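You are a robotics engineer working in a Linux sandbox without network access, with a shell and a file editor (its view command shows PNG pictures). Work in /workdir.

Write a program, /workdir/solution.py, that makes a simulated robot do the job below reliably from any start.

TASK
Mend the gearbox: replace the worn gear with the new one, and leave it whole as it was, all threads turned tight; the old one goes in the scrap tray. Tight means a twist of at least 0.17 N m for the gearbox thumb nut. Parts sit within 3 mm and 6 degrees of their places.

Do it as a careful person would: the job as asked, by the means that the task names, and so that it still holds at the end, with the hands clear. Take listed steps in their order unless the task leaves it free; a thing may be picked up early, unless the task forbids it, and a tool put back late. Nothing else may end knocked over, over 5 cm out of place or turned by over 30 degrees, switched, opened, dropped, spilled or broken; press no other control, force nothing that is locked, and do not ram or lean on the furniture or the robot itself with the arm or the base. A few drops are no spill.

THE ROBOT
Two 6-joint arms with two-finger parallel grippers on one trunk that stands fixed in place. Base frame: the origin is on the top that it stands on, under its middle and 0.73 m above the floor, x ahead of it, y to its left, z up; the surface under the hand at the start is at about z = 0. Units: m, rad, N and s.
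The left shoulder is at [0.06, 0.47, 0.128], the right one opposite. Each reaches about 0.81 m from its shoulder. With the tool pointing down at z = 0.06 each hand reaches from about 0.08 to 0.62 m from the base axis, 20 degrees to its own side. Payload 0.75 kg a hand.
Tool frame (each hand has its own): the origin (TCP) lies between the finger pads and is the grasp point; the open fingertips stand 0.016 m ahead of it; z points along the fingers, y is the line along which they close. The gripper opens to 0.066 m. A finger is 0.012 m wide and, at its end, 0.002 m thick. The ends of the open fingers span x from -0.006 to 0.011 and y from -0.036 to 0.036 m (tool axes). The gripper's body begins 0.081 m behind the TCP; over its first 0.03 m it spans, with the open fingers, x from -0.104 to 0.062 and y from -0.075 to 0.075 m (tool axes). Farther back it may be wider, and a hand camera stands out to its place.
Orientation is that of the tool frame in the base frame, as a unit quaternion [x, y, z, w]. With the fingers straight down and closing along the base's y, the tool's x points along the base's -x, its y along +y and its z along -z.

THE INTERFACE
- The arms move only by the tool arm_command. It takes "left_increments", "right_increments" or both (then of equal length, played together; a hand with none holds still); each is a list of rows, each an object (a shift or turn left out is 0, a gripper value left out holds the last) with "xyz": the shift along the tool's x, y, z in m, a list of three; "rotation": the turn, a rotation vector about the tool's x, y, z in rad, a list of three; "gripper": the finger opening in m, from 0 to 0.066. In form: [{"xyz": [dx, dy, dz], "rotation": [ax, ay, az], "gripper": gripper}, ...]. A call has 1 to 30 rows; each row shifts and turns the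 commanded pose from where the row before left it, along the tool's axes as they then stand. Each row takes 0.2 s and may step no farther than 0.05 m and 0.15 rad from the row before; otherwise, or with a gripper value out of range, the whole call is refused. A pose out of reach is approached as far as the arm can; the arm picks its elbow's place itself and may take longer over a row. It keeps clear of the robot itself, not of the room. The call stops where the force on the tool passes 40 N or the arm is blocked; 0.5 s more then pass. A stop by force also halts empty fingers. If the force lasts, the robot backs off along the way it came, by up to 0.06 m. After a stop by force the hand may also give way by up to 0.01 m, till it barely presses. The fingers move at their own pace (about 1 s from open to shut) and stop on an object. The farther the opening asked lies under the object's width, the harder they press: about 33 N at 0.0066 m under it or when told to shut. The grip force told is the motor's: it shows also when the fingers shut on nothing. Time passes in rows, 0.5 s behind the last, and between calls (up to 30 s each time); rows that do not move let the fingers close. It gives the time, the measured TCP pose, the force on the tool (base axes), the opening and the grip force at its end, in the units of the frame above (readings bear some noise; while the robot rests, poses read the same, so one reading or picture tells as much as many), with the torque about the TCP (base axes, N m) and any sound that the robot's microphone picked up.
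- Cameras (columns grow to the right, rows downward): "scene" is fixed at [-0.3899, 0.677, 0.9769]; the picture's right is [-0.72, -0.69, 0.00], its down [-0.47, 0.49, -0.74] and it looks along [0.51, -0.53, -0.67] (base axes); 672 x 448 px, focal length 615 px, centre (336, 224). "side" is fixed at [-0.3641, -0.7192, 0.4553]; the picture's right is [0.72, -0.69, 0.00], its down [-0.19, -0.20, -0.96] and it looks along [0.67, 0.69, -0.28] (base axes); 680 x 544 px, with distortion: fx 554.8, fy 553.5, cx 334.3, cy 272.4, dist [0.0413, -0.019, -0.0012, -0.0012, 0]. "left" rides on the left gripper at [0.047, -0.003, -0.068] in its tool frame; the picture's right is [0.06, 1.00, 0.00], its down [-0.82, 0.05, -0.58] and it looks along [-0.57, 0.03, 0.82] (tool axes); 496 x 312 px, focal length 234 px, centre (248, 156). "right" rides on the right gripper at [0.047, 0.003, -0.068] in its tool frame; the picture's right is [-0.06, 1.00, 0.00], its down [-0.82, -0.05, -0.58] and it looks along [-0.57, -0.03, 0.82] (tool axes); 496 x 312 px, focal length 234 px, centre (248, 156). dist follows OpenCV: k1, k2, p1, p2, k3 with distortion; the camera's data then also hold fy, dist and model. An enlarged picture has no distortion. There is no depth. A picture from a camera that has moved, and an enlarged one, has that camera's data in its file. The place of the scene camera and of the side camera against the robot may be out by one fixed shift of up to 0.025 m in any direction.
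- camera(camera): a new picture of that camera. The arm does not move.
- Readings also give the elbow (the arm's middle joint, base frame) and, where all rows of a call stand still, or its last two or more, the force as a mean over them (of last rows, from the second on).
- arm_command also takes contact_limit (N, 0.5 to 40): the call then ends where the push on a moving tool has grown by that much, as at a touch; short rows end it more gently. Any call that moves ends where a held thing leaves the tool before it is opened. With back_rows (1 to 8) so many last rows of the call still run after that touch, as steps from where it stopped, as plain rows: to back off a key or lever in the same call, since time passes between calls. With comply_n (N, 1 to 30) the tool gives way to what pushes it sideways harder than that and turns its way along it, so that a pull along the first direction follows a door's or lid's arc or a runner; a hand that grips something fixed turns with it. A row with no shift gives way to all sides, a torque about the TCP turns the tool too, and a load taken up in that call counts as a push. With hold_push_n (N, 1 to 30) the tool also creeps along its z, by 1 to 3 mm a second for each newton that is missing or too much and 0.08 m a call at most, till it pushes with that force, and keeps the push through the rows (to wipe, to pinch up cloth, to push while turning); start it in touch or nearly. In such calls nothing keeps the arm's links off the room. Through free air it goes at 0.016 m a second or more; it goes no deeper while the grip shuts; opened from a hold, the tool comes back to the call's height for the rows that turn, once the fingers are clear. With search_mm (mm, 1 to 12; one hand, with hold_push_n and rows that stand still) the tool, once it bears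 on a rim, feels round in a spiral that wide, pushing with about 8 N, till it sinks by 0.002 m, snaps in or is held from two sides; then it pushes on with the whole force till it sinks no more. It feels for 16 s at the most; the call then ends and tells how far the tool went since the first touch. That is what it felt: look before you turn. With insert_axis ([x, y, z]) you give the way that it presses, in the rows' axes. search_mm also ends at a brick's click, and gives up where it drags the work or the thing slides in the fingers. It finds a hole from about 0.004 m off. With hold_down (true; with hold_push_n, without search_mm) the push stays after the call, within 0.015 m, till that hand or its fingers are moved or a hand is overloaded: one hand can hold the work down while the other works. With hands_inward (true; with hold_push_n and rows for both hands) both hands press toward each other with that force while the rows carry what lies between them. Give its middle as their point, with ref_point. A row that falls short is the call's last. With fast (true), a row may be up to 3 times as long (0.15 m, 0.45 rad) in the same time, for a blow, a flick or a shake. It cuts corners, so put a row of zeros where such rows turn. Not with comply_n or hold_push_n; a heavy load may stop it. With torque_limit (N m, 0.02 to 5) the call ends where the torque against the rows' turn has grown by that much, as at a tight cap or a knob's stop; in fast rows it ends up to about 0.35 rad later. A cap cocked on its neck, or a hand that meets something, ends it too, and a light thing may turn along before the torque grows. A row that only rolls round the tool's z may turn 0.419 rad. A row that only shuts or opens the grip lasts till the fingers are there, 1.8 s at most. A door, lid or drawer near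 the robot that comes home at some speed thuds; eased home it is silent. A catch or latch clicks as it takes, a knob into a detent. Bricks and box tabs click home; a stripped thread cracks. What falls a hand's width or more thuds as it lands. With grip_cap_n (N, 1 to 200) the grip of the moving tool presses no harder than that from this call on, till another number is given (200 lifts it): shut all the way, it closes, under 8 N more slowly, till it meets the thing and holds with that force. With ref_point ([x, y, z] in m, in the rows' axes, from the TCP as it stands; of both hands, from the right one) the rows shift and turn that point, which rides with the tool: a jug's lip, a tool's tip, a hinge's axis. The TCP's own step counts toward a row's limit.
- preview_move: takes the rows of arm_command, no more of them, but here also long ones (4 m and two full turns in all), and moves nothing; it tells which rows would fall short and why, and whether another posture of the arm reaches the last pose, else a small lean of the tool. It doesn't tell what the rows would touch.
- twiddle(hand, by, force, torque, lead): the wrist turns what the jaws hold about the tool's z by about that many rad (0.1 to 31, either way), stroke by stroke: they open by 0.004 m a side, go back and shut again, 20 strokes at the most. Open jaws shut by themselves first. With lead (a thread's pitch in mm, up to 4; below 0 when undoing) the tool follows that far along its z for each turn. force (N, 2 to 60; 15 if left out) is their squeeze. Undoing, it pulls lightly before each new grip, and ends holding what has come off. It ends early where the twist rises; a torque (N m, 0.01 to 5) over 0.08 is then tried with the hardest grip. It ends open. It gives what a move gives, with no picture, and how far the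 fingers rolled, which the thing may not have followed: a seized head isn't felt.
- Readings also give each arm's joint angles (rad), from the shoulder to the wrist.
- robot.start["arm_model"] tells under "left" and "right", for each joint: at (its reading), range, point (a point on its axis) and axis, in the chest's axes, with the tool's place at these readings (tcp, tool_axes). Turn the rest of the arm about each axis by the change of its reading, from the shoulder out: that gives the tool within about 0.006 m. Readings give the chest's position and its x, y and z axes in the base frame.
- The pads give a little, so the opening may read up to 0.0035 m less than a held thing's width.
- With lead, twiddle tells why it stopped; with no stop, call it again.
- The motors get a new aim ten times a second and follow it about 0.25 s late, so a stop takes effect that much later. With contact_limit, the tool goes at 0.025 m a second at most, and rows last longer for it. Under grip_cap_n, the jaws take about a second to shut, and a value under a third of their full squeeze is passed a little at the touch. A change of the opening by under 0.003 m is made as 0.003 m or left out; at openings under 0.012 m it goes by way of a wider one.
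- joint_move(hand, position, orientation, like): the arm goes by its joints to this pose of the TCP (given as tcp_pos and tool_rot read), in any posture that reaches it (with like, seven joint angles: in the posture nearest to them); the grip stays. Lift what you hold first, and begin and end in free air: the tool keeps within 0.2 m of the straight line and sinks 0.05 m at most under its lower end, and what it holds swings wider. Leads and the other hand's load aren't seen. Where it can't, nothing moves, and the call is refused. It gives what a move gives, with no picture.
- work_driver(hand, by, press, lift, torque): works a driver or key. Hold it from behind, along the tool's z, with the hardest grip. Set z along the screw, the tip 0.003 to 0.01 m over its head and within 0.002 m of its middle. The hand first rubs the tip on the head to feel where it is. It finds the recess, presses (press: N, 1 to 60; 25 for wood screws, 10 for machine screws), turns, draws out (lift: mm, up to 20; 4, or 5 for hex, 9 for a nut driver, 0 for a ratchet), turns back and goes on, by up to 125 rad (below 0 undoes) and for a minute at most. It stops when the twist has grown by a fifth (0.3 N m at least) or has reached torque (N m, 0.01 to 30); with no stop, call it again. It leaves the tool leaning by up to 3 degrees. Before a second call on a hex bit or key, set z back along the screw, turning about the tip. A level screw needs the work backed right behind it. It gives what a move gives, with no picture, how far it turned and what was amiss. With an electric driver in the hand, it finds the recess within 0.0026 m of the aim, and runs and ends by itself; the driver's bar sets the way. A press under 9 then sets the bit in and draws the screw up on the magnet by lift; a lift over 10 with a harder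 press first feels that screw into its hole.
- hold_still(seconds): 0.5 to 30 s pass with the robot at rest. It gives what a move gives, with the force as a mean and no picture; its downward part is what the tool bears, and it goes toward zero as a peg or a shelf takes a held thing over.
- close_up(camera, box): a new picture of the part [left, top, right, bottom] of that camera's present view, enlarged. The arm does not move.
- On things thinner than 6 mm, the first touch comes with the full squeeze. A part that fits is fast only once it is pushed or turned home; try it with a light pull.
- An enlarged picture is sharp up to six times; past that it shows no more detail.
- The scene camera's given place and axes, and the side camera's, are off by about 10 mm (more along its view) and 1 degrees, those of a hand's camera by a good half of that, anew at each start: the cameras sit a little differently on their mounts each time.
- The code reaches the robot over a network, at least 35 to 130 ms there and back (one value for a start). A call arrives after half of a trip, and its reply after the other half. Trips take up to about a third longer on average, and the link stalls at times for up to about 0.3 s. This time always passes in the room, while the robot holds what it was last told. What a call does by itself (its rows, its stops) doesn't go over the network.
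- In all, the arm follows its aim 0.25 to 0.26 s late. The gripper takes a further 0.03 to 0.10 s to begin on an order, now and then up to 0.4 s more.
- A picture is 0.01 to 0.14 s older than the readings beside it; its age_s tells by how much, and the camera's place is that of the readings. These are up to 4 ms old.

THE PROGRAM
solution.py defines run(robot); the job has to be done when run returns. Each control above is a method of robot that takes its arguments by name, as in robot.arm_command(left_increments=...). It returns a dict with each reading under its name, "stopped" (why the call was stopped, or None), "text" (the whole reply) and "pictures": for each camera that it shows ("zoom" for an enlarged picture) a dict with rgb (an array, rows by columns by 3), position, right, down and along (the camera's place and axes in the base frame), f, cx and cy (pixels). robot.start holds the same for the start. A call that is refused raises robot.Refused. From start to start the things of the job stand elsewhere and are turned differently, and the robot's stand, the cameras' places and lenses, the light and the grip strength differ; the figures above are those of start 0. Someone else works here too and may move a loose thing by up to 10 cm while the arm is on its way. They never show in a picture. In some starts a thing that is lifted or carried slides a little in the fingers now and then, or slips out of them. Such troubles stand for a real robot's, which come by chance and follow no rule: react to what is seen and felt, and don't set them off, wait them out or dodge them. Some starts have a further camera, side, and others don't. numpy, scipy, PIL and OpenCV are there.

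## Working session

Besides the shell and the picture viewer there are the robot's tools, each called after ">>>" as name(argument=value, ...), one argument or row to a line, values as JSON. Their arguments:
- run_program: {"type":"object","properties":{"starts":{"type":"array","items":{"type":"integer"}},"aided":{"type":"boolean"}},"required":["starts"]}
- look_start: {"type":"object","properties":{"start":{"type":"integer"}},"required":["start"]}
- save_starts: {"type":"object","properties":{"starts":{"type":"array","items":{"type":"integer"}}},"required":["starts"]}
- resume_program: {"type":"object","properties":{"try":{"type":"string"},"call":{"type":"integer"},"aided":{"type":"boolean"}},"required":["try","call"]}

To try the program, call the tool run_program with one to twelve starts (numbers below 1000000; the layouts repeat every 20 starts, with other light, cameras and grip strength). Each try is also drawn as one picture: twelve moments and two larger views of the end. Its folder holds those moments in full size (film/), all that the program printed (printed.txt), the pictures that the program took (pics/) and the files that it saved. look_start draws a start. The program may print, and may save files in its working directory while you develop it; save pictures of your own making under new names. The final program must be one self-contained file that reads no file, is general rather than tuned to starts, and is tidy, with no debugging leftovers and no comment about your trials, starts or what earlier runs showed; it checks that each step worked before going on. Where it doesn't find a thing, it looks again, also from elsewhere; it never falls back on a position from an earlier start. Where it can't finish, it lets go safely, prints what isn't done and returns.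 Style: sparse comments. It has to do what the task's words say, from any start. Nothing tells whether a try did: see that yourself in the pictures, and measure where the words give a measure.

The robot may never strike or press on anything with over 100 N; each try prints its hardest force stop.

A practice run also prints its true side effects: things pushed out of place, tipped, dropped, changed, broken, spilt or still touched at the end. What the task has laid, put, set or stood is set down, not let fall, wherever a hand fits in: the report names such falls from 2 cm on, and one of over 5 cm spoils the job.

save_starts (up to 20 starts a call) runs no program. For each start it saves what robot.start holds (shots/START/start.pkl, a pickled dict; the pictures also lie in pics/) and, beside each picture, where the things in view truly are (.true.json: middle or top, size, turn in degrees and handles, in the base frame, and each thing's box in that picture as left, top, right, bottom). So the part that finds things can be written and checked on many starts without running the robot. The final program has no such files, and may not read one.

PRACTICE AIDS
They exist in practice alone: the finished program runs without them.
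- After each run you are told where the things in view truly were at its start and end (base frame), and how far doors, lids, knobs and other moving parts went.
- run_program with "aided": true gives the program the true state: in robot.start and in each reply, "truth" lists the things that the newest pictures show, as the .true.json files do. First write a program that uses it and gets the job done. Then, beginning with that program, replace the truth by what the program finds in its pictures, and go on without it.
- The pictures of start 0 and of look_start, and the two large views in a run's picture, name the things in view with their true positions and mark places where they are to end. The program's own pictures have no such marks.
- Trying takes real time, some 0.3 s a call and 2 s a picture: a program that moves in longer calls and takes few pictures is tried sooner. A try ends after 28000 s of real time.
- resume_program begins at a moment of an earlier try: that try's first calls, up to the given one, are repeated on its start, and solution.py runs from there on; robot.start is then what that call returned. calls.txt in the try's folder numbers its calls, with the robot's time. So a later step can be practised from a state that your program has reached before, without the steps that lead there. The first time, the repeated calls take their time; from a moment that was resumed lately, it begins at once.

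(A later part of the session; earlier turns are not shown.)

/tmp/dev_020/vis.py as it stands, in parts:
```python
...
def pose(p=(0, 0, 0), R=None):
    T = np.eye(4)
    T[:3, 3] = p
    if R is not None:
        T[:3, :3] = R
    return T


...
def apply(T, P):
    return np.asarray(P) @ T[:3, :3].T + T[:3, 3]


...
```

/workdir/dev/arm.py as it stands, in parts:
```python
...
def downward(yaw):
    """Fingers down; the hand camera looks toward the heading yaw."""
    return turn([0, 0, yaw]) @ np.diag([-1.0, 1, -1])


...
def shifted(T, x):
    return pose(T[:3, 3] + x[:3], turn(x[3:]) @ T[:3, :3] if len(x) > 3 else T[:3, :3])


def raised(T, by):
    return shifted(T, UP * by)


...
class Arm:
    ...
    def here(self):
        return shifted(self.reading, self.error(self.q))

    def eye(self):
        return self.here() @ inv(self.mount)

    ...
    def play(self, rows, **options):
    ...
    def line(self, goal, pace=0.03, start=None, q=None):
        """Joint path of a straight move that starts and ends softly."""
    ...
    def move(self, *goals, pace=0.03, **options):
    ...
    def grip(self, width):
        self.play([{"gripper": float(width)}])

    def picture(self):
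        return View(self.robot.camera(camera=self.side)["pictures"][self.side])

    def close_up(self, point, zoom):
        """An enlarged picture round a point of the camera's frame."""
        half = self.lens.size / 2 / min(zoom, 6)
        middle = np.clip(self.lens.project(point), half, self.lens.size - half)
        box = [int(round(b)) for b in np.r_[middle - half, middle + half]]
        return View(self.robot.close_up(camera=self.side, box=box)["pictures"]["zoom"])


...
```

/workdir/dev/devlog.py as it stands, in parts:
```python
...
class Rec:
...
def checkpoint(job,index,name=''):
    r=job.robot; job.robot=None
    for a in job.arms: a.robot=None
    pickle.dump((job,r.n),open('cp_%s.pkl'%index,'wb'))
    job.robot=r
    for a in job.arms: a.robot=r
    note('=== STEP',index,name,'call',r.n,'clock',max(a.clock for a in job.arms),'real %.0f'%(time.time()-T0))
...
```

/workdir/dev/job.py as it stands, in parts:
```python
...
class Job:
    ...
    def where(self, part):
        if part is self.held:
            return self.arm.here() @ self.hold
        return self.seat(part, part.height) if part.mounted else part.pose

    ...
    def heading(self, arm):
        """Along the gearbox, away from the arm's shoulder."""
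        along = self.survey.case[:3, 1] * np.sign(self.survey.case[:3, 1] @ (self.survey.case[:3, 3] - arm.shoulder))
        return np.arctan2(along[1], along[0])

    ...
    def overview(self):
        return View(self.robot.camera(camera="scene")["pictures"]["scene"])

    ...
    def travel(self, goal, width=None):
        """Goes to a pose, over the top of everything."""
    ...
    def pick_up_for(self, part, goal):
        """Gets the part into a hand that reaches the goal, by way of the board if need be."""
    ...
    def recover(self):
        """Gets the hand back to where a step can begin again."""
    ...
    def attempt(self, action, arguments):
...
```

```bash
cd /workdir; cat > solution.py <<'E'
import sys
sys.path.insert(0,'/workdir/dev')
from job import *
import job
from devlog import Rec
def run(robot):
    j=Job(Rec(robot))
    steps=list(j.steps())
    for i in (0,1):
        checkpoint(j,i); j.attempt(*steps[i][1:])
    checkpoint(j,2)
    nut=j.nuts[0]
    for k,(h,dx) in enumerate(((.015,0),(.03,0),(.05,0),(.09,0),(.02,.04),(.05,.04))):
        try:
            j.attempt(lambda: j.pick_up_for(nut,j.where(nut)),())
            arm=j.arm; goal=raised(arm.here(),h-.012); arm.move(goal)
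            if dx:
                way=(j.survey.case[:3,3]+[.08,0,0]-goal[:3,3])*[0,1,0]; way=way/np.linalg.norm(way)*dx
                rows=arm.rows(arm.line(shifted(goal,way),pace=.012)); rows[0]['gripper']=.029
                try: arm.play(rows)
                except Trouble: pass
            else: arm.grip(.029)
            nut.pose,nut.lost,j.held=j.where(nut),True,None
            j.recover(); j.overview(); arm.picture()
            t=[(o['centre'],o.get('tilt')) for o in j.robot.truth if o['name'].endswith('nut') and o['centre'][2]<.07]
            print(h,dx,t)
            checkpoint(j,'drop%d'%k)
            if t and t[0][1]>20: 
                j.travel(pose(np.r_[np.array(t[0][0][:2]),.08],downward(j.heading(arm))),.05); arm.close_up(apply(inv(arm.eye()),t[0][0]),3)
                return
        except Exception as e:
            print('fail',e); return
E
```

```text
(no output)
```

>>> run_program(
  starts=[141,146,151,152,153],
  aided=true,
)

```text
start 141: the program ran to its end; ended at 214 s after 128 calls; force stops 0; side effects: none; picture: runs/025_start141/film.png
truly, at the start (base frame, m): output gear middle [0.225, -0.051, 0.048], turned -90.0 degrees; new gear middle [0.261, -0.226, 0.019], turned 34.0 degrees; middle gear middle [0.225, -0.015, 0.058], turned -90.0 degrees; bearing bridge middle [0.225, -0.015, 0.077], turned -90.0 degrees; gearbox thumb nut middle [0.225, 0.073, 0.089], turned -90.0 degrees; gearbox thumb nut middle [0.225, -0.103, 0.089], turned -90.0 degrees; worn gear middle [0.225, 0.021, 0.053], turned -90.0 degrees; scrap top [0.225, 0.163, 0.013], turned -90.0 degrees; gearbox leaflet middle [0.528, -0.025, 0.133], turned -89.0 degrees; gearbox case middle [0.25, -0.015, 0.049], turned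 -90.0 degrees; gearbox board middle [0.26, -0.015, 0.005], turned -90.0 degrees; scrap tray middle [0.225, 0.163, 0.02], turned -90.0 degrees; dust cloth middle [0.401, 0.374, 0.001], its own corners [[0.268, 0.51, 0.002], [0.264, 0.25, 0.001], [0.527, 0.243, 0.001], [0.53, 0.503, 0.002]], 100% lying open
truly, at the end (base frame, m): output gear middle [0.225, -0.051, 0.048], turned -90.0 degrees; new gear middle [0.261, -0.226, 0.019], turned 34.0 degrees; middle gear middle [0.225, -0.015, 0.058], turned -90.0 degrees; bearing bridge middle [0.225, -0.015, 0.077], turned -90.0 degrees; gearbox thumb nut middle [0.293, 0.125, 0.018], turned -87.0 degrees; gearbox thumb nut middle [0.225, -0.103, 0.089], turned -90.0 degrees; worn gear middle [0.225, 0.021, 0.053], turned -90.0 degrees; scrap top [0.225, 0.163, 0.013], turned -90.0 degrees; scrap tray middle [0.225, 0.163, 0.02], turned -90.0 degrees; gearbox case middle [0.25, -0.015, 0.049], turned -90.0 degrees; gearbox board middle [0.26, -0.015, 0.005], turned -90.0 degrees; gearbox leaflet middle [0.528, -0.025, 0.133], turned -89.0 degrees; dust cloth middle [0.401, 0.374, 0.001], its own corners [[0.268, 0.51, 0.002], [0.264, 0.25, 0.001], [0.527, 0.243, 0.001], [0.53, 0.503, 0.002]], 100% lying open
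0.015 0 [([0.321, 0.105, 0.018], 0)]
0.03 0 [([0.319, 0.108, 0.018], 0)]
0.05 0 [([0.293, 0.125, 0.018], 180)]

start 146: the program ran to its end; ended at 283 s after 192 calls; force stops 0; side effects: none; picture: runs/025_start146/film.png
truly, at the start (base frame, m): output gear middle [0.325, -0.101, 0.048], turned -90.0 degrees; new gear middle [0.341, -0.283, 0.019], turned 44.0 degrees; middle gear middle [0.325, -0.065, 0.058], turned -90.0 degrees; bearing bridge middle [0.325, -0.065, 0.077], turned -90.0 degrees; gearbox thumb nut middle [0.325, 0.023, 0.089], turned -90.0 degrees; gearbox thumb nut middle [0.325, -0.153, 0.089], turned -90.0 degrees; worn gear middle [0.325, -0.029, 0.053], turned -90.0 degrees; scrap top [0.325, 0.113, 0.013], turned -90.0 degrees; scrap tray middle [0.325, 0.113, 0.02], turned -90.0 degrees; gearbox case middle [0.35, -0.065, 0.049], turned -90.0 degrees; gearbox board middle [0.36, -0.065, 0.005], turned -90.0 degrees; dust cloth middle [0.501, 0.324, 0.001], its own corners [[0.368, 0.46, 0.002], [0.364, 0.2, 0.001], [0.627, 0.193, 0.001], [0.63, 0.453, 0.002]], 100% lying open; gearbox leaflet middle [0.625, -0.057, 0.133], turned -90.0 degrees
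truly, at the end (base frame, m): output gear middle [0.325, -0.1, 0.048], turned -90.0 degrees; new gear middle [0.341, -0.283, 0.019], turned 45.0 degrees; middle gear middle [0.325, -0.064, 0.058], turned -90.0 degrees; bearing bridge middle [0.325, -0.064, 0.077], turned -90.0 degrees; gearbox thumb nut middle [0.43, 0.1, 0.018], turned -127.0 degrees; gearbox thumb nut middle [0.325, -0.152, 0.089], turned -90.0 degrees; worn gear middle [0.325, -0.028, 0.053], turned -90.0 degrees; scrap top [0.325, 0.113, 0.013], turned -90.0 degrees; scrap tray middle [0.325, 0.113, 0.02], turned -90.0 degrees; gearbox case middle [0.35, -0.064, 0.049], turned -90.0 degrees; gearbox board middle [0.36, -0.064, 0.005], turned -90.0 degrees; gearbox leaflet middle [0.625, -0.057, 0.133], turned -90.0 degrees; dust cloth middle [0.501, 0.324, 0.001], its own corners [[0.368, 0.46, 0.002], [0.364, 0.2, 0.001], [0.627, 0.193, 0.001], [0.63, 0.453, 0.002]], 100% lying open
0.015 0 [([0.438, 0.101, 0.018], 0)]
0.03 0 [([0.438, 0.099, 0.018], 0)]
0.05 0 [([0.436, 0.1, 0.018], 0)]
0.09 0 [([0.432, 0.1, 0.018], 0)]
0.02 0.04 [([0.429, 0.101, 0.018], 0)]
0.05 0.04 [([0.43, 0.1, 0.018], 0)]

start 151: the program ran to its end; ended at 217 s after 136 calls; force stops 0; side effects: none; picture: runs/025_start151/film.png
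truly, at the start (base frame, m): output gear middle [0.275, -0.201, 0.048], turned -90.0 degrees; new gear middle [0.424, -0.291, 0.019], turned 83.0 degrees; middle gear middle [0.275, -0.165, 0.058], turned -90.0 degrees; bearing bridge middle [0.275, -0.165, 0.077], turned -90.0 degrees; gearbox thumb nut middle [0.275, -0.077, 0.089], turned -90.0 degrees; gearbox thumb nut middle [0.275, -0.253, 0.089], turned -90.0 degrees; worn gear middle [0.275, -0.129, 0.053], turned -90.0 degrees; scrap top [0.275, 0.013, 0.013], turned -90.0 degrees; dust cloth middle [0.451, 0.224, 0.001], its own corners [[0.318, 0.36, 0.002], [0.314, 0.1, 0.001], [0.577, 0.093, 0.001], [0.58, 0.353, 0.002]], 100% lying open; gearbox case middle [0.3, -0.165, 0.049], turned -90.0 degrees; gearbox board middle [0.31, -0.165, 0.005], turned -90.0 degrees; gearbox leaflet middle [0.579, -0.2, 0.133], turned -88.0 degrees; scrap tray middle [0.275, 0.013, 0.02], turned -90.0 degrees
truly, at the end (base frame, m): output gear middle [0.275, -0.201, 0.048], turned -90.0 degrees; new gear middle [0.424, -0.291, 0.019], turned 83.0 degrees; middle gear middle [0.275, -0.165, 0.058], turned -90.0 degrees; bearing bridge middle [0.275, -0.165, 0.077], turned -90.0 degrees; gearbox thumb nut middle [0.194, -0.124, 0.018], turned 84.0 degrees; gearbox thumb nut middle [0.275, -0.253, 0.089], turned -90.0 degrees; worn gear middle [0.275, -0.129, 0.053], turned -90.0 degrees; scrap top [0.275, 0.013, 0.013], turned -90.0 degrees; gearbox case middle [0.3, -0.165, 0.049], turned -90.0 degrees; gearbox board middle [0.31, -0.165, 0.005], turned -90.0 degrees; scrap tray middle [0.275, 0.013, 0.02], turned -90.0 degrees; dust cloth middle [0.451, 0.224, 0.001], its own corners [[0.318, 0.36, 0.002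], [0.314, 0.1, 0.001], [0.577, 0.093, 0.001], [0.58, 0.353, 0.002]], 100% lying open; gearbox leaflet middle [0.579, -0.2, 0.133], turned -88.0 degrees
0.015 0 [([0.187, -0.075, 0.018], 0)]
0.03 0 [([0.185, -0.073, 0.018], 0)]
0.05 0 [([0.184, -0.075, 0.018], 0)]
0.09 0 [([0.194, -0.124, 0.018], 180)]

start 152: the program ran to its end; ended at 273 s after 171 calls; force stops 0; side effects: none; picture: runs/025_start152/film.png
truly, at the start (base frame, m): output gear middle [0.275, -0.051, 0.048], turned -90.0 degrees; new gear middle [0.35, -0.193, 0.019], turned 28.0 degrees; middle gear middle [0.275, -0.015, 0.058], turned -90.0 degrees; bearing bridge middle [0.275, -0.015, 0.077], turned -90.0 degrees; gearbox thumb nut middle [0.275, 0.073, 0.089], turned -90.0 degrees; gearbox thumb nut middle [0.275, -0.103, 0.089], turned -90.0 degrees; worn gear middle [0.275, 0.021, 0.053], turned -90.0 degrees; scrap top [0.275, 0.163, 0.013], turned -90.0 degrees; gearbox case middle [0.3, -0.015, 0.049], turned -90.0 degrees; gearbox board middle [0.31, -0.015, 0.005], turned -90.0 degrees; scrap tray middle [0.275, 0.163, 0.02], turned -90.0 degrees; gearbox leaflet middle [0.574, 0.008, 0.133], turned -89.0 degrees; dust cloth middle [0.451, 0.374, 0.001], its own corners [[0.318, 0.51, 0.002], [0.314, 0.25, 0.001], [0.577, 0.243, 0.001], [0.58, 0.503, 0.002]], 100% lying open
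truly, at the end (base frame, m): output gear middle [0.275, -0.051, 0.048], turned -90.0 degrees; new gear middle [0.35, -0.193, 0.019], turned 28.0 degrees; middle gear middle [0.275, -0.015, 0.058], turned -90.0 degrees; bearing bridge middle [0.275, -0.015, 0.077], turned -90.0 degrees; gearbox thumb nut middle [0.376, 0.124, 0.018], turned -66.0 degrees; gearbox thumb nut middle [0.275, -0.103, 0.089], turned -90.0 degrees; worn gear middle [0.275, 0.021, 0.053], turned -90.0 degrees; scrap top [0.275, 0.163, 0.013], turned -90.0 degrees; gearbox case middle [0.3, -0.015, 0.049], turned -90.0 degrees; scrap tray middle [0.275, 0.163, 0.02], turned -90.0 degrees; gearbox board middle [0.31, -0.015, 0.005], turned -90.0 degrees; gearbox leaflet middle [0.574, 0.008, 0.133], turned -89.0 degrees; dust cloth middle [0.451, 0.374, 0.001], its own corners [[0.318, 0.51, 0.002], [0.314, 0.25, 0.001], [0.577, 0.243, 0.001], [0.58, 0.503, 0.002]], 100% lying open
0.015 0 [([0.387, 0.104, 0.018], 0)]
0.03 0 [([0.388, 0.105, 0.018], 0)]
0.05 0 [([0.39, 0.104, 0.018], 0)]
0.09 0 [([0.373, 0.125, 0.018], 0)]
0.02 0.04 [([0.373, 0.126, 0.018], 0)]
0.05 0.04 [([0.376, 0.124, 0.018], 0)]

start 153: the program ran to its end; ended at 234 s after 145 calls; force stops 0; side effects: none; picture: runs/025_start153/film.png
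truly, at the start (base frame, m): output gear middle [0.175, -0.101, 0.048], turned -90.0 degrees; new gear middle [0.305, -0.162, 0.019], turned -110.0 degrees; middle gear middle [0.175, -0.065, 0.058], turned -90.0 degrees; bearing bridge middle [0.175, -0.065, 0.077], turned -90.0 degrees; gearbox thumb nut middle [0.175, 0.023, 0.089], turned -90.0 degrees; gearbox thumb nut middle [0.175, -0.153, 0.089], turned -90.0 degrees; worn gear middle [0.175, -0.029, 0.053], turned -90.0 degrees; scrap top [0.175, 0.113, 0.013], turned -90.0 degrees; gearbox leaflet middle [0.48, -0.063, 0.133], turned -91.0 degrees; gearbox case middle [0.2, -0.065, 0.049], turned -90.0 degrees; gearbox board middle [0.21, -0.065, 0.005], turned -90.0 degrees; scrap tray middle [0.175, 0.113, 0.02], turned -90.0 degrees; dust cloth middle [0.351, 0.324, 0.001], its own corners [[0.218, 0.46, 0.002], [0.214, 0.2, 0.001], [0.477, 0.193, 0.001], [0.48, 0.453, 0.002]], 100% lying open
truly, at the end (base frame, m): output gear middle [0.175, -0.101, 0.048], turned -90.0 degrees; new gear middle [0.305, -0.162, 0.019], turned -110.0 degrees; middle gear middle [0.175, -0.065, 0.058], turned -90.0 degrees; bearing bridge middle [0.175, -0.065, 0.077], turned -90.0 degrees; gearbox thumb nut middle [0.242, 0.103, 0.018], turned 15.0 degrees; gearbox thumb nut middle [0.175, -0.153, 0.089], turned -90.0 degrees; worn gear middle [0.175, -0.029, 0.053], turned -90.0 degrees; scrap top [0.175, 0.113, 0.013], turned -90.0 degrees; scrap tray middle [0.175, 0.113, 0.02], turned -90.0 degrees; gearbox case middle [0.2, -0.065, 0.049], turned -90.0 degrees; gearbox board middle [0.21, -0.065, 0.005], turned -90.0 degrees; dust cloth middle [0.351, 0.324, 0.001], its own corners [[0.218, 0.46, 0.002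], [0.214, 0.2, 0.001], [0.477, 0.193, 0.001], [0.48, 0.453, 0.002]], 100% lying open; gearbox leaflet middle [0.48, -0.063, 0.133], turned -91.0 degrees
0.015 0 [([0.282, 0.126, 0.018], 0)]
0.03 0 [([0.281, 0.127, 0.018], 0)]
0.05 0 [([0.28, 0.129, 0.018], 0)]
0.09 0 [([0.242, 0.103, 0.018], 180)]
```

```bash
cd /workdir; python3 dev/mock.py 3 17; python3 dev/build.py dev
```

```text
The gearbox is mended.
3 t 551 calls 226 pics 104 far 0.518 room (np.float64(0.0179), 450, array([ 0.135, -0.155,  0.025])) short [] l:thumb(110,120) r:thumb(-89,-139) r:bridge(100,-79) r:middle(-9,-159) l:worn(0,178)
The gearbox is mended.
17 t 568 calls 233 pics 109 far 0.530 room (np.float64(0.0178), 189, array([ 0.385, -0.265,  0.024])) short [] l:thumb(110,160) r:thumb(60,-199) r:bridge(110,-79) r:middle(-69,-159) r:worn(-159,40) l:worn(0,178)
```

>>> run_program(
  starts=[125,127,128,130,131,132,135,136,139,140,142,143],
  aided=true,
)

```text
start 125: the program ran to its end; ended at 710 s after 412 calls; force stops 0; side effects: none; picture: runs/026_start125/film.png
truly, at the start (base frame, m): output gear middle [0.175, -0.051, 0.048], turned -90.0 degrees; new gear middle [0.292, -0.212, 0.019], turned 25.0 degrees; middle gear middle [0.175, -0.015, 0.058], turned -90.0 degrees; bearing bridge middle [0.175, -0.015, 0.077], turned -90.0 degrees; gearbox thumb nut middle [0.175, 0.073, 0.089], turned -90.0 degrees; gearbox thumb nut middle [0.175, -0.103, 0.089], turned -90.0 degrees; worn gear middle [0.175, 0.021, 0.053], turned -90.0 degrees; scrap top [0.175, 0.163, 0.013], turned -90.0 degrees; gearbox leaflet middle [0.476, -0.034, 0.133], turned -91.0 degrees; scrap tray middle [0.175, 0.163, 0.02], turned -90.0 degrees; gearbox case middle [0.2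, -0.015, 0.049], turned -90.0 degrees; gearbox board middle [0.21, -0.015, 0.005], turned -90.0 degrees; dust cloth middle [0.351, 0.374, 0.001], its own corners [[0.218, 0.51, 0.002], [0.214, 0.25, 0.001], [0.477, 0.243, 0.001], [0.48, 0.503, 0.002]], 100% lying open
truly, at the end (base frame, m): output gear middle [0.177, -0.048, 0.048], turned -91.0 degrees; new gear middle [0.178, 0.024, 0.053], turned 20.0 degrees; middle gear middle [0.177, -0.012, 0.058], turned -91.0 degrees; bearing bridge middle [0.178, -0.012, 0.077], turned -91.0 degrees; gearbox thumb nut middle [0.178, 0.076, 0.089], turned 46.0 degrees; gearbox thumb nut middle [0.176, -0.1, 0.089], turned 40.0 degrees; worn gear middle [0.175, 0.16, 0.023], turned -90.0 degrees; scrap top [0.177, 0.163, 0.013], turned -90.0 degrees; dust cloth middle [0.351, 0.374, 0.001], its own corners [[0.218, 0.51, 0.002], [0.214, 0.25, 0.001], [0.477, 0.243, 0.001], [0.48, 0.503, 0.002]], 100% lying open; scrap tray middle [0.177, 0.163, 0.02], turned -90.0 degrees; gearbox leaflet middle [0.476, -0.034, 0.133], turned -91.0 degrees
The gearbox is mended.

start 127: the program ran to its end; ended at 710 s after 409 calls; force stops 0; side effects: none; picture: runs/026_start127/film.png
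truly, at the start (base frame, m): output gear middle [0.175, -0.151, 0.048], turned -90.0 degrees; new gear middle [0.325, -0.299, 0.019], turned -1.0 degrees; middle gear middle [0.175, -0.115, 0.058], turned -90.0 degrees; bearing bridge middle [0.175, -0.115, 0.077], turned -90.0 degrees; gearbox thumb nut middle [0.175, -0.027, 0.089], turned -90.0 degrees; gearbox thumb nut middle [0.175, -0.203, 0.089], turned -90.0 degrees; worn gear middle [0.175, -0.079, 0.053], turned -90.0 degrees; scrap top [0.175, 0.063, 0.013], turned -90.0 degrees; scrap tray middle [0.175, 0.063, 0.02], turned -90.0 degrees; gearbox case middle [0.2, -0.115, 0.049], turned -90.0 degrees; gearbox leaflet middle [0.482, -0.097, 0.133], turned -92.0 degrees; gearbox board middle [0.21, -0.115, 0.005], turned -90.0 degrees; dust cloth middle [0.351, 0.274, 0.001], its own corners [[0.218, 0.41, 0.002], [0.214, 0.15, 0.001], [0.477, 0.143, 0.001], [0.48, 0.403, 0.002]], 100% lying open
truly, at the end (base frame, m): output gear middle [0.176, -0.154, 0.048], turned -91.0 degrees; new gear middle [0.176, -0.082, 0.053], turned -2.0 degrees; middle gear middle [0.177, -0.119, 0.058], turned -90.0 degrees; bearing bridge middle [0.177, -0.119, 0.077], turned -91.0 degrees; gearbox thumb nut middle [0.177, -0.03, 0.089], turned 43.0 degrees; gearbox thumb nut middle [0.175, -0.206, 0.089], turned 49.0 degrees; worn gear middle [0.174, 0.063, 0.023], turned -50.0 degrees; scrap top [0.175, 0.063, 0.013], turned -90.0 degrees; dust cloth middle [0.351, 0.274, 0.001], its own corners [[0.218, 0.41, 0.002], [0.214, 0.15, 0.001], [0.477, 0.143, 0.001], [0.48, 0.403, 0.002]], 100% lying open; gearbox leaflet middle [0.482, -0.097, 0.133], turned -92.0 degrees; gearbox board middle [0.21, -0.116,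 0.005], turned -90.0 degrees; gearbox case middle [0.201, -0.119, 0.049], turned -91.0 degrees; scrap tray middle [0.175, 0.063, 0.02], turned -90.0 degrees
The gearbox is mended.

start 128: the program ran to its end; ended at 717 s after 422 calls; force stops 0; side effects: none; picture: runs/026_start128/film.png
truly, at the start (base frame, m): output gear middle [0.225, -0.101, 0.048], turned -90.0 degrees; new gear middle [0.341, -0.256, 0.019], turned 24.0 degrees; middle gear middle [0.225, -0.065, 0.058], turned -90.0 degrees; bearing bridge middle [0.225, -0.065, 0.077], turned -90.0 degrees; gearbox thumb nut middle [0.225, 0.023, 0.089], turned -90.0 degrees; gearbox thumb nut middle [0.225, -0.153, 0.089], turned -90.0 degrees; worn gear middle [0.225, -0.029, 0.053], turned -90.0 degrees; scrap top [0.225, 0.113, 0.013], turned -90.0 degrees; scrap tray middle [0.225, 0.113, 0.02], turned -90.0 degrees; gearbox case middle [0.25, -0.065, 0.049], turned -90.0 degrees; gearbox board middle [0.26, -0.065, 0.005], turned -90.0 degrees; gearbox leaflet middle [0.532, -0.063, 0.133], turned -91.0 degrees; dust cloth middle [0.401, 0.324, 0.001], its own corners [[0.268, 0.46, 0.002], [0.264, 0.2, 0.001], [0.527, 0.193, 0.001], [0.53, 0.453, 0.002]], 100% lying open
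truly, at the end (base frame, m): output gear middle [0.226, -0.099, 0.048], turned -90.0 degrees; new gear middle [0.226, -0.026, 0.053], turned 22.0 degrees; middle gear middle [0.226, -0.063, 0.058], turned -90.0 degrees; bearing bridge middle [0.227, -0.062, 0.077], turned -90.0 degrees; gearbox thumb nut middle [0.226, 0.025, 0.089], turned 40.0 degrees; gearbox thumb nut middle [0.226, -0.151, 0.089], turned 26.0 degrees; worn gear middle [0.226, 0.109, 0.023], turned -89.0 degrees; scrap top [0.225, 0.113, 0.013], turned -90.0 degrees; dust cloth middle [0.401, 0.324, 0.001], its own corners [[0.268, 0.46, 0.002], [0.264, 0.2, 0.001], [0.527, 0.193, 0.001], [0.53, 0.453, 0.002]], 100% lying open; scrap tray middle [0.225, 0.113, 0.02], turned -90.0 degrees; gearbox leaflet middle [0.532, -0.063, 0.133], turned -91.0 degrees; gearbox board middle [0.261, -0.064, 0.005], turned -90.0 degrees; gearbox case middle [0.251, -0.063, 0.049], turned -90.0 degrees
The gearbox is mended.

start 130: the program ran to its end; ended at 1031 s after 450 calls; force stops 0; side effects: none; picture: runs/026_start130/film.png
truly, at the start (base frame, m): output gear middle [0.325, -0.001, 0.048], turned -90.0 degrees; new gear middle [0.474, -0.16, 0.019], turned -100.0 degrees; middle gear middle [0.325, 0.035, 0.058], turned -90.0 degrees; bearing bridge middle [0.325, 0.035, 0.077], turned -90.0 degrees; gearbox thumb nut middle [0.325, 0.123, 0.089], turned -90.0 degrees; gearbox thumb nut middle [0.325, -0.053, 0.089], turned -90.0 degrees; worn gear middle [0.325, 0.071, 0.053], turned -90.0 degrees; scrap top [0.325, 0.213, 0.013], turned -90.0 degrees; gearbox case middle [0.35, 0.035, 0.049], turned -90.0 degrees; gearbox board middle [0.36, 0.035, 0.005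], turned -90.0 degrees; scrap tray middle [0.325, 0.213, 0.02], turned -90.0 degrees; gearbox leaflet middle [0.636, 0.058, 0.133], turned -90.0 degrees; dust cloth middle [0.501, 0.424, 0.001], its own corners [[0.368, 0.56, 0.002], [0.364, 0.3, 0.001], [0.627, 0.293, 0.001], [0.63, 0.553, 0.002]], 100% lying open
truly, at the end (base frame, m): output gear middle [0.325, -0.001, 0.048], turned -90.0 degrees; new gear middle [0.474, -0.16, 0.019], turned -100.0 degrees; middle gear middle [0.325, 0.035, 0.058], turned -90.0 degrees; bearing bridge middle [0.326, 0.035, 0.077], turned -90.0 degrees; gearbox thumb nut middle [0.236, 0.123, 0.018], turned -132.0 degrees; gearbox thumb nut middle [0.327, -0.114, 0.018], turned -61.0 degrees; worn gear middle [0.325, 0.071, 0.053], turned -90.0 degrees; scrap top [0.325, 0.213, 0.013], turned -90.0 degrees; dust cloth middle [0.501, 0.424, 0.001], its own corners [[0.368, 0.56, 0.002], [0.364, 0.3, 0.001], [0.627, 0.293, 0.001], [0.63, 0.553, 0.002]], 100% lying open; scrap tray middle [0.325, 0.213, 0.02], turned -90.0 degrees; gearbox case middle [0.35, 0.035, 0.049], turned -90.0 degrees; gearbox board middle [0.36, 0.035, 0.005], turned -90.0 degrees
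Trying again: stopped in row 5 (left hand): the held thing left the tool
Trying again: the gearbox is not where it was
Trying again: the gearbox is not where it was
Trying again: the gearbox is not where it was
Trying again: the gearbox is not where it was
Trying again: the gearbox is not where it was
Trying again: the gearbox is not where it was
Trying again: the gearbox is not where it was
Giving up at 'take off the middle gear': it went wrong too often.
Not done: take off the middle gear; lay the worn gear in the scrap tray; fit the new gear; fit the middle gear; fit the bridge; screw the thumb nut on tight; screw the thumb nut on tight.

start 131: the program ran to its end; ended at 666 s after 364 calls; force stops 0; side effects: none; picture: runs/026_start131/film.png
truly, at the start (base frame, m): output gear middle [0.275, -0.201, 0.048], turned -90.0 degrees; new gear middle [0.424, -0.291, 0.019], turned 83.0 degrees; middle gear middle [0.275, -0.165, 0.058], turned -90.0 degrees; bearing bridge middle [0.275, -0.165, 0.077], turned -90.0 degrees; gearbox thumb nut middle [0.275, -0.077, 0.089], turned -90.0 degrees; gearbox thumb nut middle [0.275, -0.253, 0.089], turned -90.0 degrees; worn gear middle [0.275, -0.129, 0.053], turned -90.0 degrees; scrap top [0.275, 0.013, 0.013], turned -90.0 degrees; dust cloth middle [0.451, 0.224, 0.001], its own corners [[0.318, 0.36, 0.002], [0.314, 0.1, 0.001], [0.577, 0.093, 0.001], [0.58, 0.353, 0.002]], 100% lying open; gearbox case middle [0.3, -0.165, 0.049], turned -90.0 degrees; gearbox board middle [0.31, -0.165, 0.005], turned -90.0 degrees; gearbox leaflet middle [0.579, -0.2, 0.133], turned -88.0 degrees
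truly, at the end (base frame, m): output gear middle [0.272, -0.201, 0.048], turned -91.0 degrees; new gear middle [0.273, -0.129, 0.053], turned 82.0 degrees; middle gear middle [0.273, -0.165, 0.058], turned -91.0 degrees; bearing bridge middle [0.273, -0.165, 0.077], turned -91.0 degrees; gearbox thumb nut middle [0.274, -0.077, 0.089], turned 53.0 degrees; gearbox thumb nut middle [0.271, -0.253, 0.089], turned 40.0 degrees; worn gear middle [0.276, 0.014, 0.023], turned -60.0 degrees; scrap top [0.275, 0.014, 0.013], turned -90.0 degrees; dust cloth middle [0.451, 0.224, 0.001], its own corners [[0.318, 0.36, 0.002], [0.314, 0.1, 0.001], [0.577, 0.093, 0.001], [0.58, 0.353, 0.002]], 100% lying open; gearbox case middle [0.298, -0.165, 0.049], turned -91.0 degrees; gearbox board middle [0.31, -0.164, 0.005], turned -90.0 degrees; gearbox leaflet middle [0.579, -0.2, 0.133], turned -88.0 degrees
The gearbox is mended.

start 132: the program ran to its end; ended at 741 s after 409 calls; force stops 0; side effects: none; picture: runs/026_start132/film.png
truly, at the start (base frame, m): output gear middle [0.275, -0.051, 0.048], turned -90.0 degrees; new gear middle [0.35, -0.193, 0.019], turned 28.0 degrees; middle gear middle [0.275, -0.015, 0.058], turned -90.0 degrees; bearing bridge middle [0.275, -0.015, 0.077], turned -90.0 degrees; gearbox thumb nut middle [0.275, 0.073, 0.089], turned -90.0 degrees; gearbox thumb nut middle [0.275, -0.103, 0.089], turned -90.0 degrees; worn gear middle [0.275, 0.021, 0.053], turned -90.0 degrees; scrap top [0.275, 0.163, 0.013], turned -90.0 degrees; gearbox case middle [0.3, -0.015, 0.049], turned -90.0 degrees; gearbox board middle [0.31, -0.015, 0.005], turned -90.0 degrees; scrap tray middle [0.275, 0.163, 0.02],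 turned -90.0 degrees; gearbox leaflet middle [0.574, 0.008, 0.133], turned -89.0 degrees; dust cloth middle [0.451, 0.374, 0.001], its own corners [[0.318, 0.51, 0.002], [0.314, 0.25, 0.001], [0.577, 0.243, 0.001], [0.58, 0.503, 0.002]], 100% lying open
truly, at the end (base frame, m): output gear middle [0.271, -0.053, 0.048], turned -90.0 degrees; new gear middle [0.271, 0.019, 0.053], turned 23.0 degrees; middle gear middle [0.271, -0.017, 0.058], turned -90.0 degrees; bearing bridge middle [0.27, -0.018, 0.077], turned -90.0 degrees; gearbox thumb nut middle [0.271, 0.07, 0.089], turned 46.0 degrees; gearbox thumb nut middle [0.271, -0.106, 0.089], turned 35.0 degrees; worn gear middle [0.275, 0.16, 0.023], turned -90.0 degrees; scrap top [0.274, 0.161, 0.013], turned -90.0 degrees; dust cloth middle [0.451, 0.374, 0.001], its own corners [[0.318, 0.51, 0.002], [0.314, 0.25, 0.001], [0.577, 0.243, 0.001], [0.58, 0.503, 0.002]], 100% lying open; scrap tray middle [0.274, 0.161, 0.02], turned -90.0 degrees; gearbox case middle [0.296, -0.018, 0.049], turned -90.0 degrees; gearbox board middle [0.31, -0.017, 0.005], turned -90.0 degrees
Trying again: stopped in row 8 (right hand): the held thing left the tool
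The gearbox is mended.

start 135: the program ran to its end; ended at 731 s after 422 calls; force stops 0; side effects: none; picture: runs/026_start135/film.png
truly, at the start (base frame, m): output gear middle [0.325, -0.051, 0.048], turned -90.0 degrees; new gear middle [0.445, -0.183, 0.019], turned 161.0 degrees; middle gear middle [0.325, -0.015, 0.058], turned -90.0 degrees; bearing bridge middle [0.325, -0.015, 0.077], turned -90.0 degrees; gearbox thumb nut middle [0.325, 0.073, 0.089], turned -90.0 degrees; gearbox thumb nut middle [0.325, -0.103, 0.089], turned -90.0 degrees; worn gear middle [0.325, 0.021, 0.053], turned -90.0 degrees; scrap top [0.325, 0.163, 0.013], turned -90.0 degrees; gearbox case middle [0.35, -0.015, 0.049], turned -90.0 degrees; scrap tray middle [0.325, 0.163, 0.02], turned -90.0 degrees; gearbox board middle [0.36, -0.015, 0.005], turned -90.0 degrees; gearbox leaflet middle [0.632, -0.031, 0.133], turned -89.0 degrees; dust cloth middle [0.501, 0.374, 0.001], its own corners [[0.368, 0.51, 0.002], [0.364, 0.25, 0.001], [0.627, 0.243, 0.001], [0.63, 0.503, 0.002]], 100% lying open
truly, at the end (base frame, m): output gear middle [0.321, -0.048, 0.048], turned -90.0 degrees; new gear middle [0.321, 0.024, 0.053], turned 163.0 degrees; middle gear middle [0.321, -0.012, 0.058], turned -90.0 degrees; bearing bridge middle [0.321, -0.011, 0.077], turned -90.0 degrees; gearbox thumb nut middle [0.321, 0.076, 0.089], turned 29.0 degrees; gearbox thumb nut middle [0.321, -0.1, 0.089], turned 45.0 degrees; worn gear middle [0.324, 0.163, 0.023], turned -90.0 degrees; scrap top [0.326, 0.165, 0.013], turned -90.0 degrees; dust cloth middle [0.501, 0.374, 0.001], its own corners [[0.368, 0.51, 0.002], [0.364, 0.25, 0.001], [0.627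, 0.243, 0.001], [0.63, 0.503, 0.002]], 100% lying open; scrap tray middle [0.326, 0.165, 0.02], turned -90.0 degrees; gearbox case middle [0.346, -0.012, 0.049], turned -90.0 degrees; gearbox board middle [0.361, -0.012, 0.005], turned -90.0 degrees
The gearbox is mended.

start 136: the program ran to its end; ended at 691 s after 394 calls; force stops 0; side effects: none; picture: runs/026_start136/film.png
truly, at the start (base frame, m): output gear middle [0.175, -0.051, 0.048], turned -90.0 degrees; new gear middle [0.25, -0.247, 0.016], turned -90.0 degrees; middle gear middle [0.175, -0.015, 0.058], turned -90.0 degrees; bearing bridge middle [0.175, -0.015, 0.077], turned -90.0 degrees; gearbox thumb nut middle [0.175, 0.073, 0.089], turned -90.0 degrees; gearbox thumb nut middle [0.175, -0.103, 0.089], turned -90.0 degrees; worn gear middle [0.175, 0.021, 0.053], turned -90.0 degrees; scrap top [0.175, 0.163, 0.013], turned -90.0 degrees; gearbox case middle [0.2, -0.015, 0.049], turned -90.0 degrees; gearbox leaflet middle [0.478, -0.004, 0.133], turned -91.0 degrees; scrap tray middle [0.175, 0.163, 0.02], turned -90.0 degrees; gearbox board middle [0.21, -0.015, 0.005], turned -90.0 degrees; dust cloth middle [0.351, 0.374, 0.001], its own corners [[0.218, 0.51, 0.002], [0.214, 0.25, 0.001], [0.477, 0.243, 0.001], [0.48, 0.503, 0.002]], 100% lying open
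truly, at the end (base frame, m): output gear middle [0.174, -0.051, 0.048], turned -90.0 degrees; new gear middle [0.174, 0.021, 0.053], turned -90.0 degrees; middle gear middle [0.174, -0.015, 0.058], turned -90.0 degrees; bearing bridge middle [0.174, -0.016, 0.077], turned -90.0 degrees; gearbox thumb nut middle [0.173, 0.072, 0.089], turned 41.0 degrees; gearbox thumb nut middle [0.174, -0.104, 0.089], turned 44.0 degrees; worn gear middle [0.174, 0.16, 0.023], turned -90.0 degrees; scrap top [0.175, 0.163, 0.013], turned -90.0 degrees; dust cloth middle [0.351, 0.374, 0.001], its own corners [[0.218, 0.51, 0.002], [0.214, 0.25, 0.001], [0.477, 0.243, 0.001], [0.48, 0.503, 0.002]], 100% lying open; scrap tray middle [0.175, 0.163, 0.02], turned -90.0 degrees; gearbox leaflet middle [0.478, -0.004, 0.133], turned -91.0 degrees
The gearbox is mended.

start 139: the program ran to its end; ended at 770 s after 421 calls; force stops 0; side effects: none; picture: runs/026_start139/film.png
truly, at the start (base frame, m): output gear middle [0.275, -0.001, 0.048], turned -90.0 degrees; new gear middle [0.414, -0.144, 0.019], turned -44.0 degrees; middle gear middle [0.275, 0.035, 0.058], turned -90.0 degrees; bearing bridge middle [0.275, 0.035, 0.077], turned -90.0 degrees; gearbox thumb nut middle [0.275, 0.123, 0.089], turned -90.0 degrees; gearbox thumb nut middle [0.275, -0.053, 0.089], turned -90.0 degrees; worn gear middle [0.275, 0.071, 0.053], turned -90.0 degrees; scrap top [0.275, 0.213, 0.013], turned -90.0 degrees; gearbox case middle [0.3, 0.035, 0.049], turned -90.0 degrees; scrap tray middle [0.275, 0.213, 0.02], turned -90.0 degrees; gearbox board middle [0.31, 0.035, 0.005], turned -90.0 degrees; gearbox leaflet middle [0.575, 0.029, 0.133], turned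 -91.0 degrees; dust cloth middle [0.451, 0.424, 0.001], its own corners [[0.318, 0.56, 0.002], [0.314, 0.3, 0.001], [0.577, 0.293, 0.001], [0.58, 0.553, 0.002]], 100% lying open
truly, at the end (base frame, m): output gear middle [0.274, -0.002, 0.048], turned -91.0 degrees; new gear middle [0.275, 0.07, 0.053], turned -44.0 degrees; middle gear middle [0.275, 0.034, 0.058], turned -91.0 degrees; bearing bridge middle [0.275, 0.033, 0.077], turned -91.0 degrees; gearbox thumb nut middle [0.276, 0.122, 0.089], turned 46.0 degrees; gearbox thumb nut middle [0.274, -0.054, 0.089], turned 43.0 degrees; worn gear middle [0.279, 0.211, 0.023], turned -90.0 degrees; scrap top [0.276, 0.213, 0.013], turned -90.0 degrees; dust cloth middle [0.451, 0.424, 0.001], its own corners [[0.318, 0.56, 0.002], [0.314, 0.3, 0.001], [0.577, 0.293, 0.001], [0.58, 0.553, 0.002]], 100% lying open; scrap tray middle [0.276, 0.213, 0.02], turned -90.0 degrees; gearbox case middle [0.3, 0.033, 0.049], turned -91.0 degrees; gearbox board middle [0.311, 0.034, 0.005], turned -90.0 degrees
Trying again: the new gear is not where it was
The gearbox is mended.

start 140: the program ran to its end; ended at 709 s after 397 calls; force stops 0; side effects: none; picture: runs/026_start140/film.png
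truly, at the start (base frame, m): output gear middle [0.175, -0.001, 0.048], turned -90.0 degrees; new gear middle [0.295, -0.178, 0.019], turned 165.0 degrees; middle gear middle [0.175, 0.035, 0.058], turned -90.0 degrees; bearing bridge middle [0.175, 0.035, 0.077], turned -90.0 degrees; gearbox thumb nut middle [0.175, 0.123, 0.089], turned -90.0 degrees; gearbox thumb nut middle [0.175, -0.053, 0.089], turned -90.0 degrees; worn gear middle [0.175, 0.071, 0.053], turned -90.0 degrees; scrap top [0.175, 0.213, 0.013], turned -90.0 degrees; scrap tray middle [0.175, 0.213, 0.02], turned -90.0 degrees; dust cloth middle [0.351, 0.424, 0.001], its own corners [[0.218, 0.56, 0.002], [0.214, 0.3, 0.001], [0.477, 0.293, 0.001], [0.48, 0.553, 0.002]], 100% lying open; gearbox case middle [0.2, 0.035, 0.049], turned -90.0 degrees; gearbox leaflet middle [0.486, 0.026, 0.133], turned -91.0 degrees; gearbox board middle [0.21, 0.035, 0.005], turned -90.0 degrees
truly, at the end (base frame, m): output gear middle [0.175, 0.001, 0.048], turned -91.0 degrees; new gear middle [0.177, 0.072, 0.053], turned 165.0 degrees; middle gear middle [0.176, 0.036, 0.058], turned -90.0 degrees; bearing bridge middle [0.176, 0.036, 0.077], turned -91.0 degrees; gearbox thumb nut middle [0.177, 0.125, 0.089], turned 38.0 degrees; gearbox thumb nut middle [0.174, -0.051, 0.089], turned 41.0 degrees; worn gear middle [0.176, 0.21, 0.023], turned -89.0 degrees; scrap top [0.175, 0.212, 0.013], turned -90.0 degrees; dust cloth middle [0.351, 0.424, 0.001], its own corners [[0.218, 0.56, 0.002], [0.214, 0.3, 0.001], [0.477, 0.293, 0.001], [0.48, 0.553, 0.002]], 100% lying open; scrap tray middle [0.175, 0.212, 0.02], turned -90.0 degrees; gearbox leaflet middle [0.486, 0.026, 0.133], turned -91.0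 degrees; gearbox case middle [0.201, 0.036, 0.049], turned -91.0 degrees; gearbox board middle [0.21, 0.033, 0.005], turned -90.0 degrees
The gearbox is mended.

start 142: the program ran to its end; ended at 661 s after 381 calls; force stops 0; side effects: none; picture: runs/026_start142/film.png
truly, at the start (base frame, m): output gear middle [0.175, -0.151, 0.048], turned -90.0 degrees; new gear middle [0.267, -0.354, 0.015], turned -6.0 degrees; middle gear middle [0.175, -0.115, 0.058], turned -90.0 degrees; bearing bridge middle [0.175, -0.115, 0.077], turned -90.0 degrees; gearbox thumb nut middle [0.175, -0.027, 0.089], turned -90.0 degrees; gearbox thumb nut middle [0.175, -0.203, 0.089], turned -90.0 degrees; worn gear middle [0.175, -0.079, 0.053], turned -90.0 degrees; scrap top [0.175, 0.063, 0.013], turned -90.0 degrees; dust cloth middle [0.351, 0.274, 0.001], its own corners [[0.218, 0.41, 0.002], [0.214, 0.15, 0.001], [0.477, 0.143, 0.001], [0.48, 0.403, 0.002]], 100% lying open; gearbox leaflet middle [0.481, -0.131, 0.133], turned -88.0 degrees; gearbox case middle [0.2, -0.115, 0.049], turned -90.0 degrees; gearbox board middle [0.21, -0.115, 0.005], turned -90.0 degrees
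truly, at the end (base frame, m): output gear middle [0.174, -0.153, 0.048], turned -90.0 degrees; new gear middle [0.173, -0.081, 0.053], turned -7.0 degrees; middle gear middle [0.174, -0.117, 0.058], turned -90.0 degrees; bearing bridge middle [0.174, -0.116, 0.077], turned -90.0 degrees; gearbox thumb nut middle [0.173, -0.029, 0.089], turned 40.0 degrees; gearbox thumb nut middle [0.174, -0.205, 0.089], turned 46.0 degrees; worn gear middle [0.176, 0.064, 0.023], turned -60.0 degrees; scrap top [0.175, 0.063, 0.013], turned -90.0 degrees; dust cloth middle [0.351, 0.274, 0.001], its own corners [[0.218, 0.41, 0.002], [0.214, 0.15, 0.001], [0.477, 0.143, 0.001], [0.48, 0.403, 0.002]], 100% lying open; gearbox leaflet middle [0.481, -0.131, 0.133], turned -88.0 degrees; gearbox board middle [0.21, -0.115, 0.005], turned -90.0 degrees; gearbox case middle [0.198, -0.117, 0.049], turned -90.0 degrees; scrap tray middle [0.175, 0.063, 0.02], turned -90.0 degrees
The gearbox is mended.

start 143: the program ran to its end; ended at 696 s after 384 calls; force stops 0; side effects: none; picture: runs/026_start143/film.png
truly, at the start (base frame, m): output gear middle [0.225, -0.051, 0.048], turned -90.0 degrees; new gear middle [0.273, -0.228, 0.019], turned -110.0 degrees; middle gear middle [0.225, -0.015, 0.058], turned -90.0 degrees; bearing bridge middle [0.225, -0.015, 0.077], turned -90.0 degrees; gearbox thumb nut middle [0.225, 0.073, 0.089], turned -90.0 degrees; gearbox thumb nut middle [0.225, -0.103, 0.089], turned -90.0 degrees; worn gear middle [0.225, 0.021, 0.053], turned -90.0 degrees; scrap top [0.225, 0.163, 0.013], turned -90.0 degrees; dust cloth middle [0.401, 0.374, 0.001], its own corners [[0.268, 0.51, 0.002], [0.264, 0.25, 0.001],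 [0.527, 0.243, 0.001], [0.53, 0.503, 0.002]], 100% lying open; gearbox leaflet middle [0.525, -0.015, 0.133], turned -90.0 degrees; gearbox case middle [0.25, -0.015, 0.049], turned -90.0 degrees; gearbox board middle [0.26, -0.015, 0.005], turned -90.0 degrees; scrap tray middle [0.225, 0.163, 0.02], turned -90.0 degrees
truly, at the end (base frame, m): output gear middle [0.222, -0.05, 0.048], turned -90.0 degrees; new gear middle [0.223, 0.022, 0.053], turned -110.0 degrees; middle gear middle [0.223, -0.014, 0.058], turned -90.0 degrees; bearing bridge middle [0.223, -0.013, 0.077], turned -91.0 degrees; gearbox thumb nut middle [0.223, 0.074, 0.089], turned 39.0 degrees; gearbox thumb nut middle [0.222, -0.102, 0.089], turned 35.0 degrees; worn gear middle [0.227, 0.161, 0.023], turned -90.0 degrees; scrap top [0.225, 0.163, 0.013], turned -90.0 degrees; dust cloth middle [0.401, 0.374, 0.001], its own corners [[0.268, 0.51, 0.002], [0.264, 0.25, 0.001], [0.527, 0.243, 0.001], [0.53, 0.503, 0.002]], 100% lying open; scrap tray middle [0.225, 0.163, 0.02], turned -90.0 degrees; gearbox leaflet middle [0.525, -0.015, 0.133], turned -90.0 degrees
The gearbox is mended.
```

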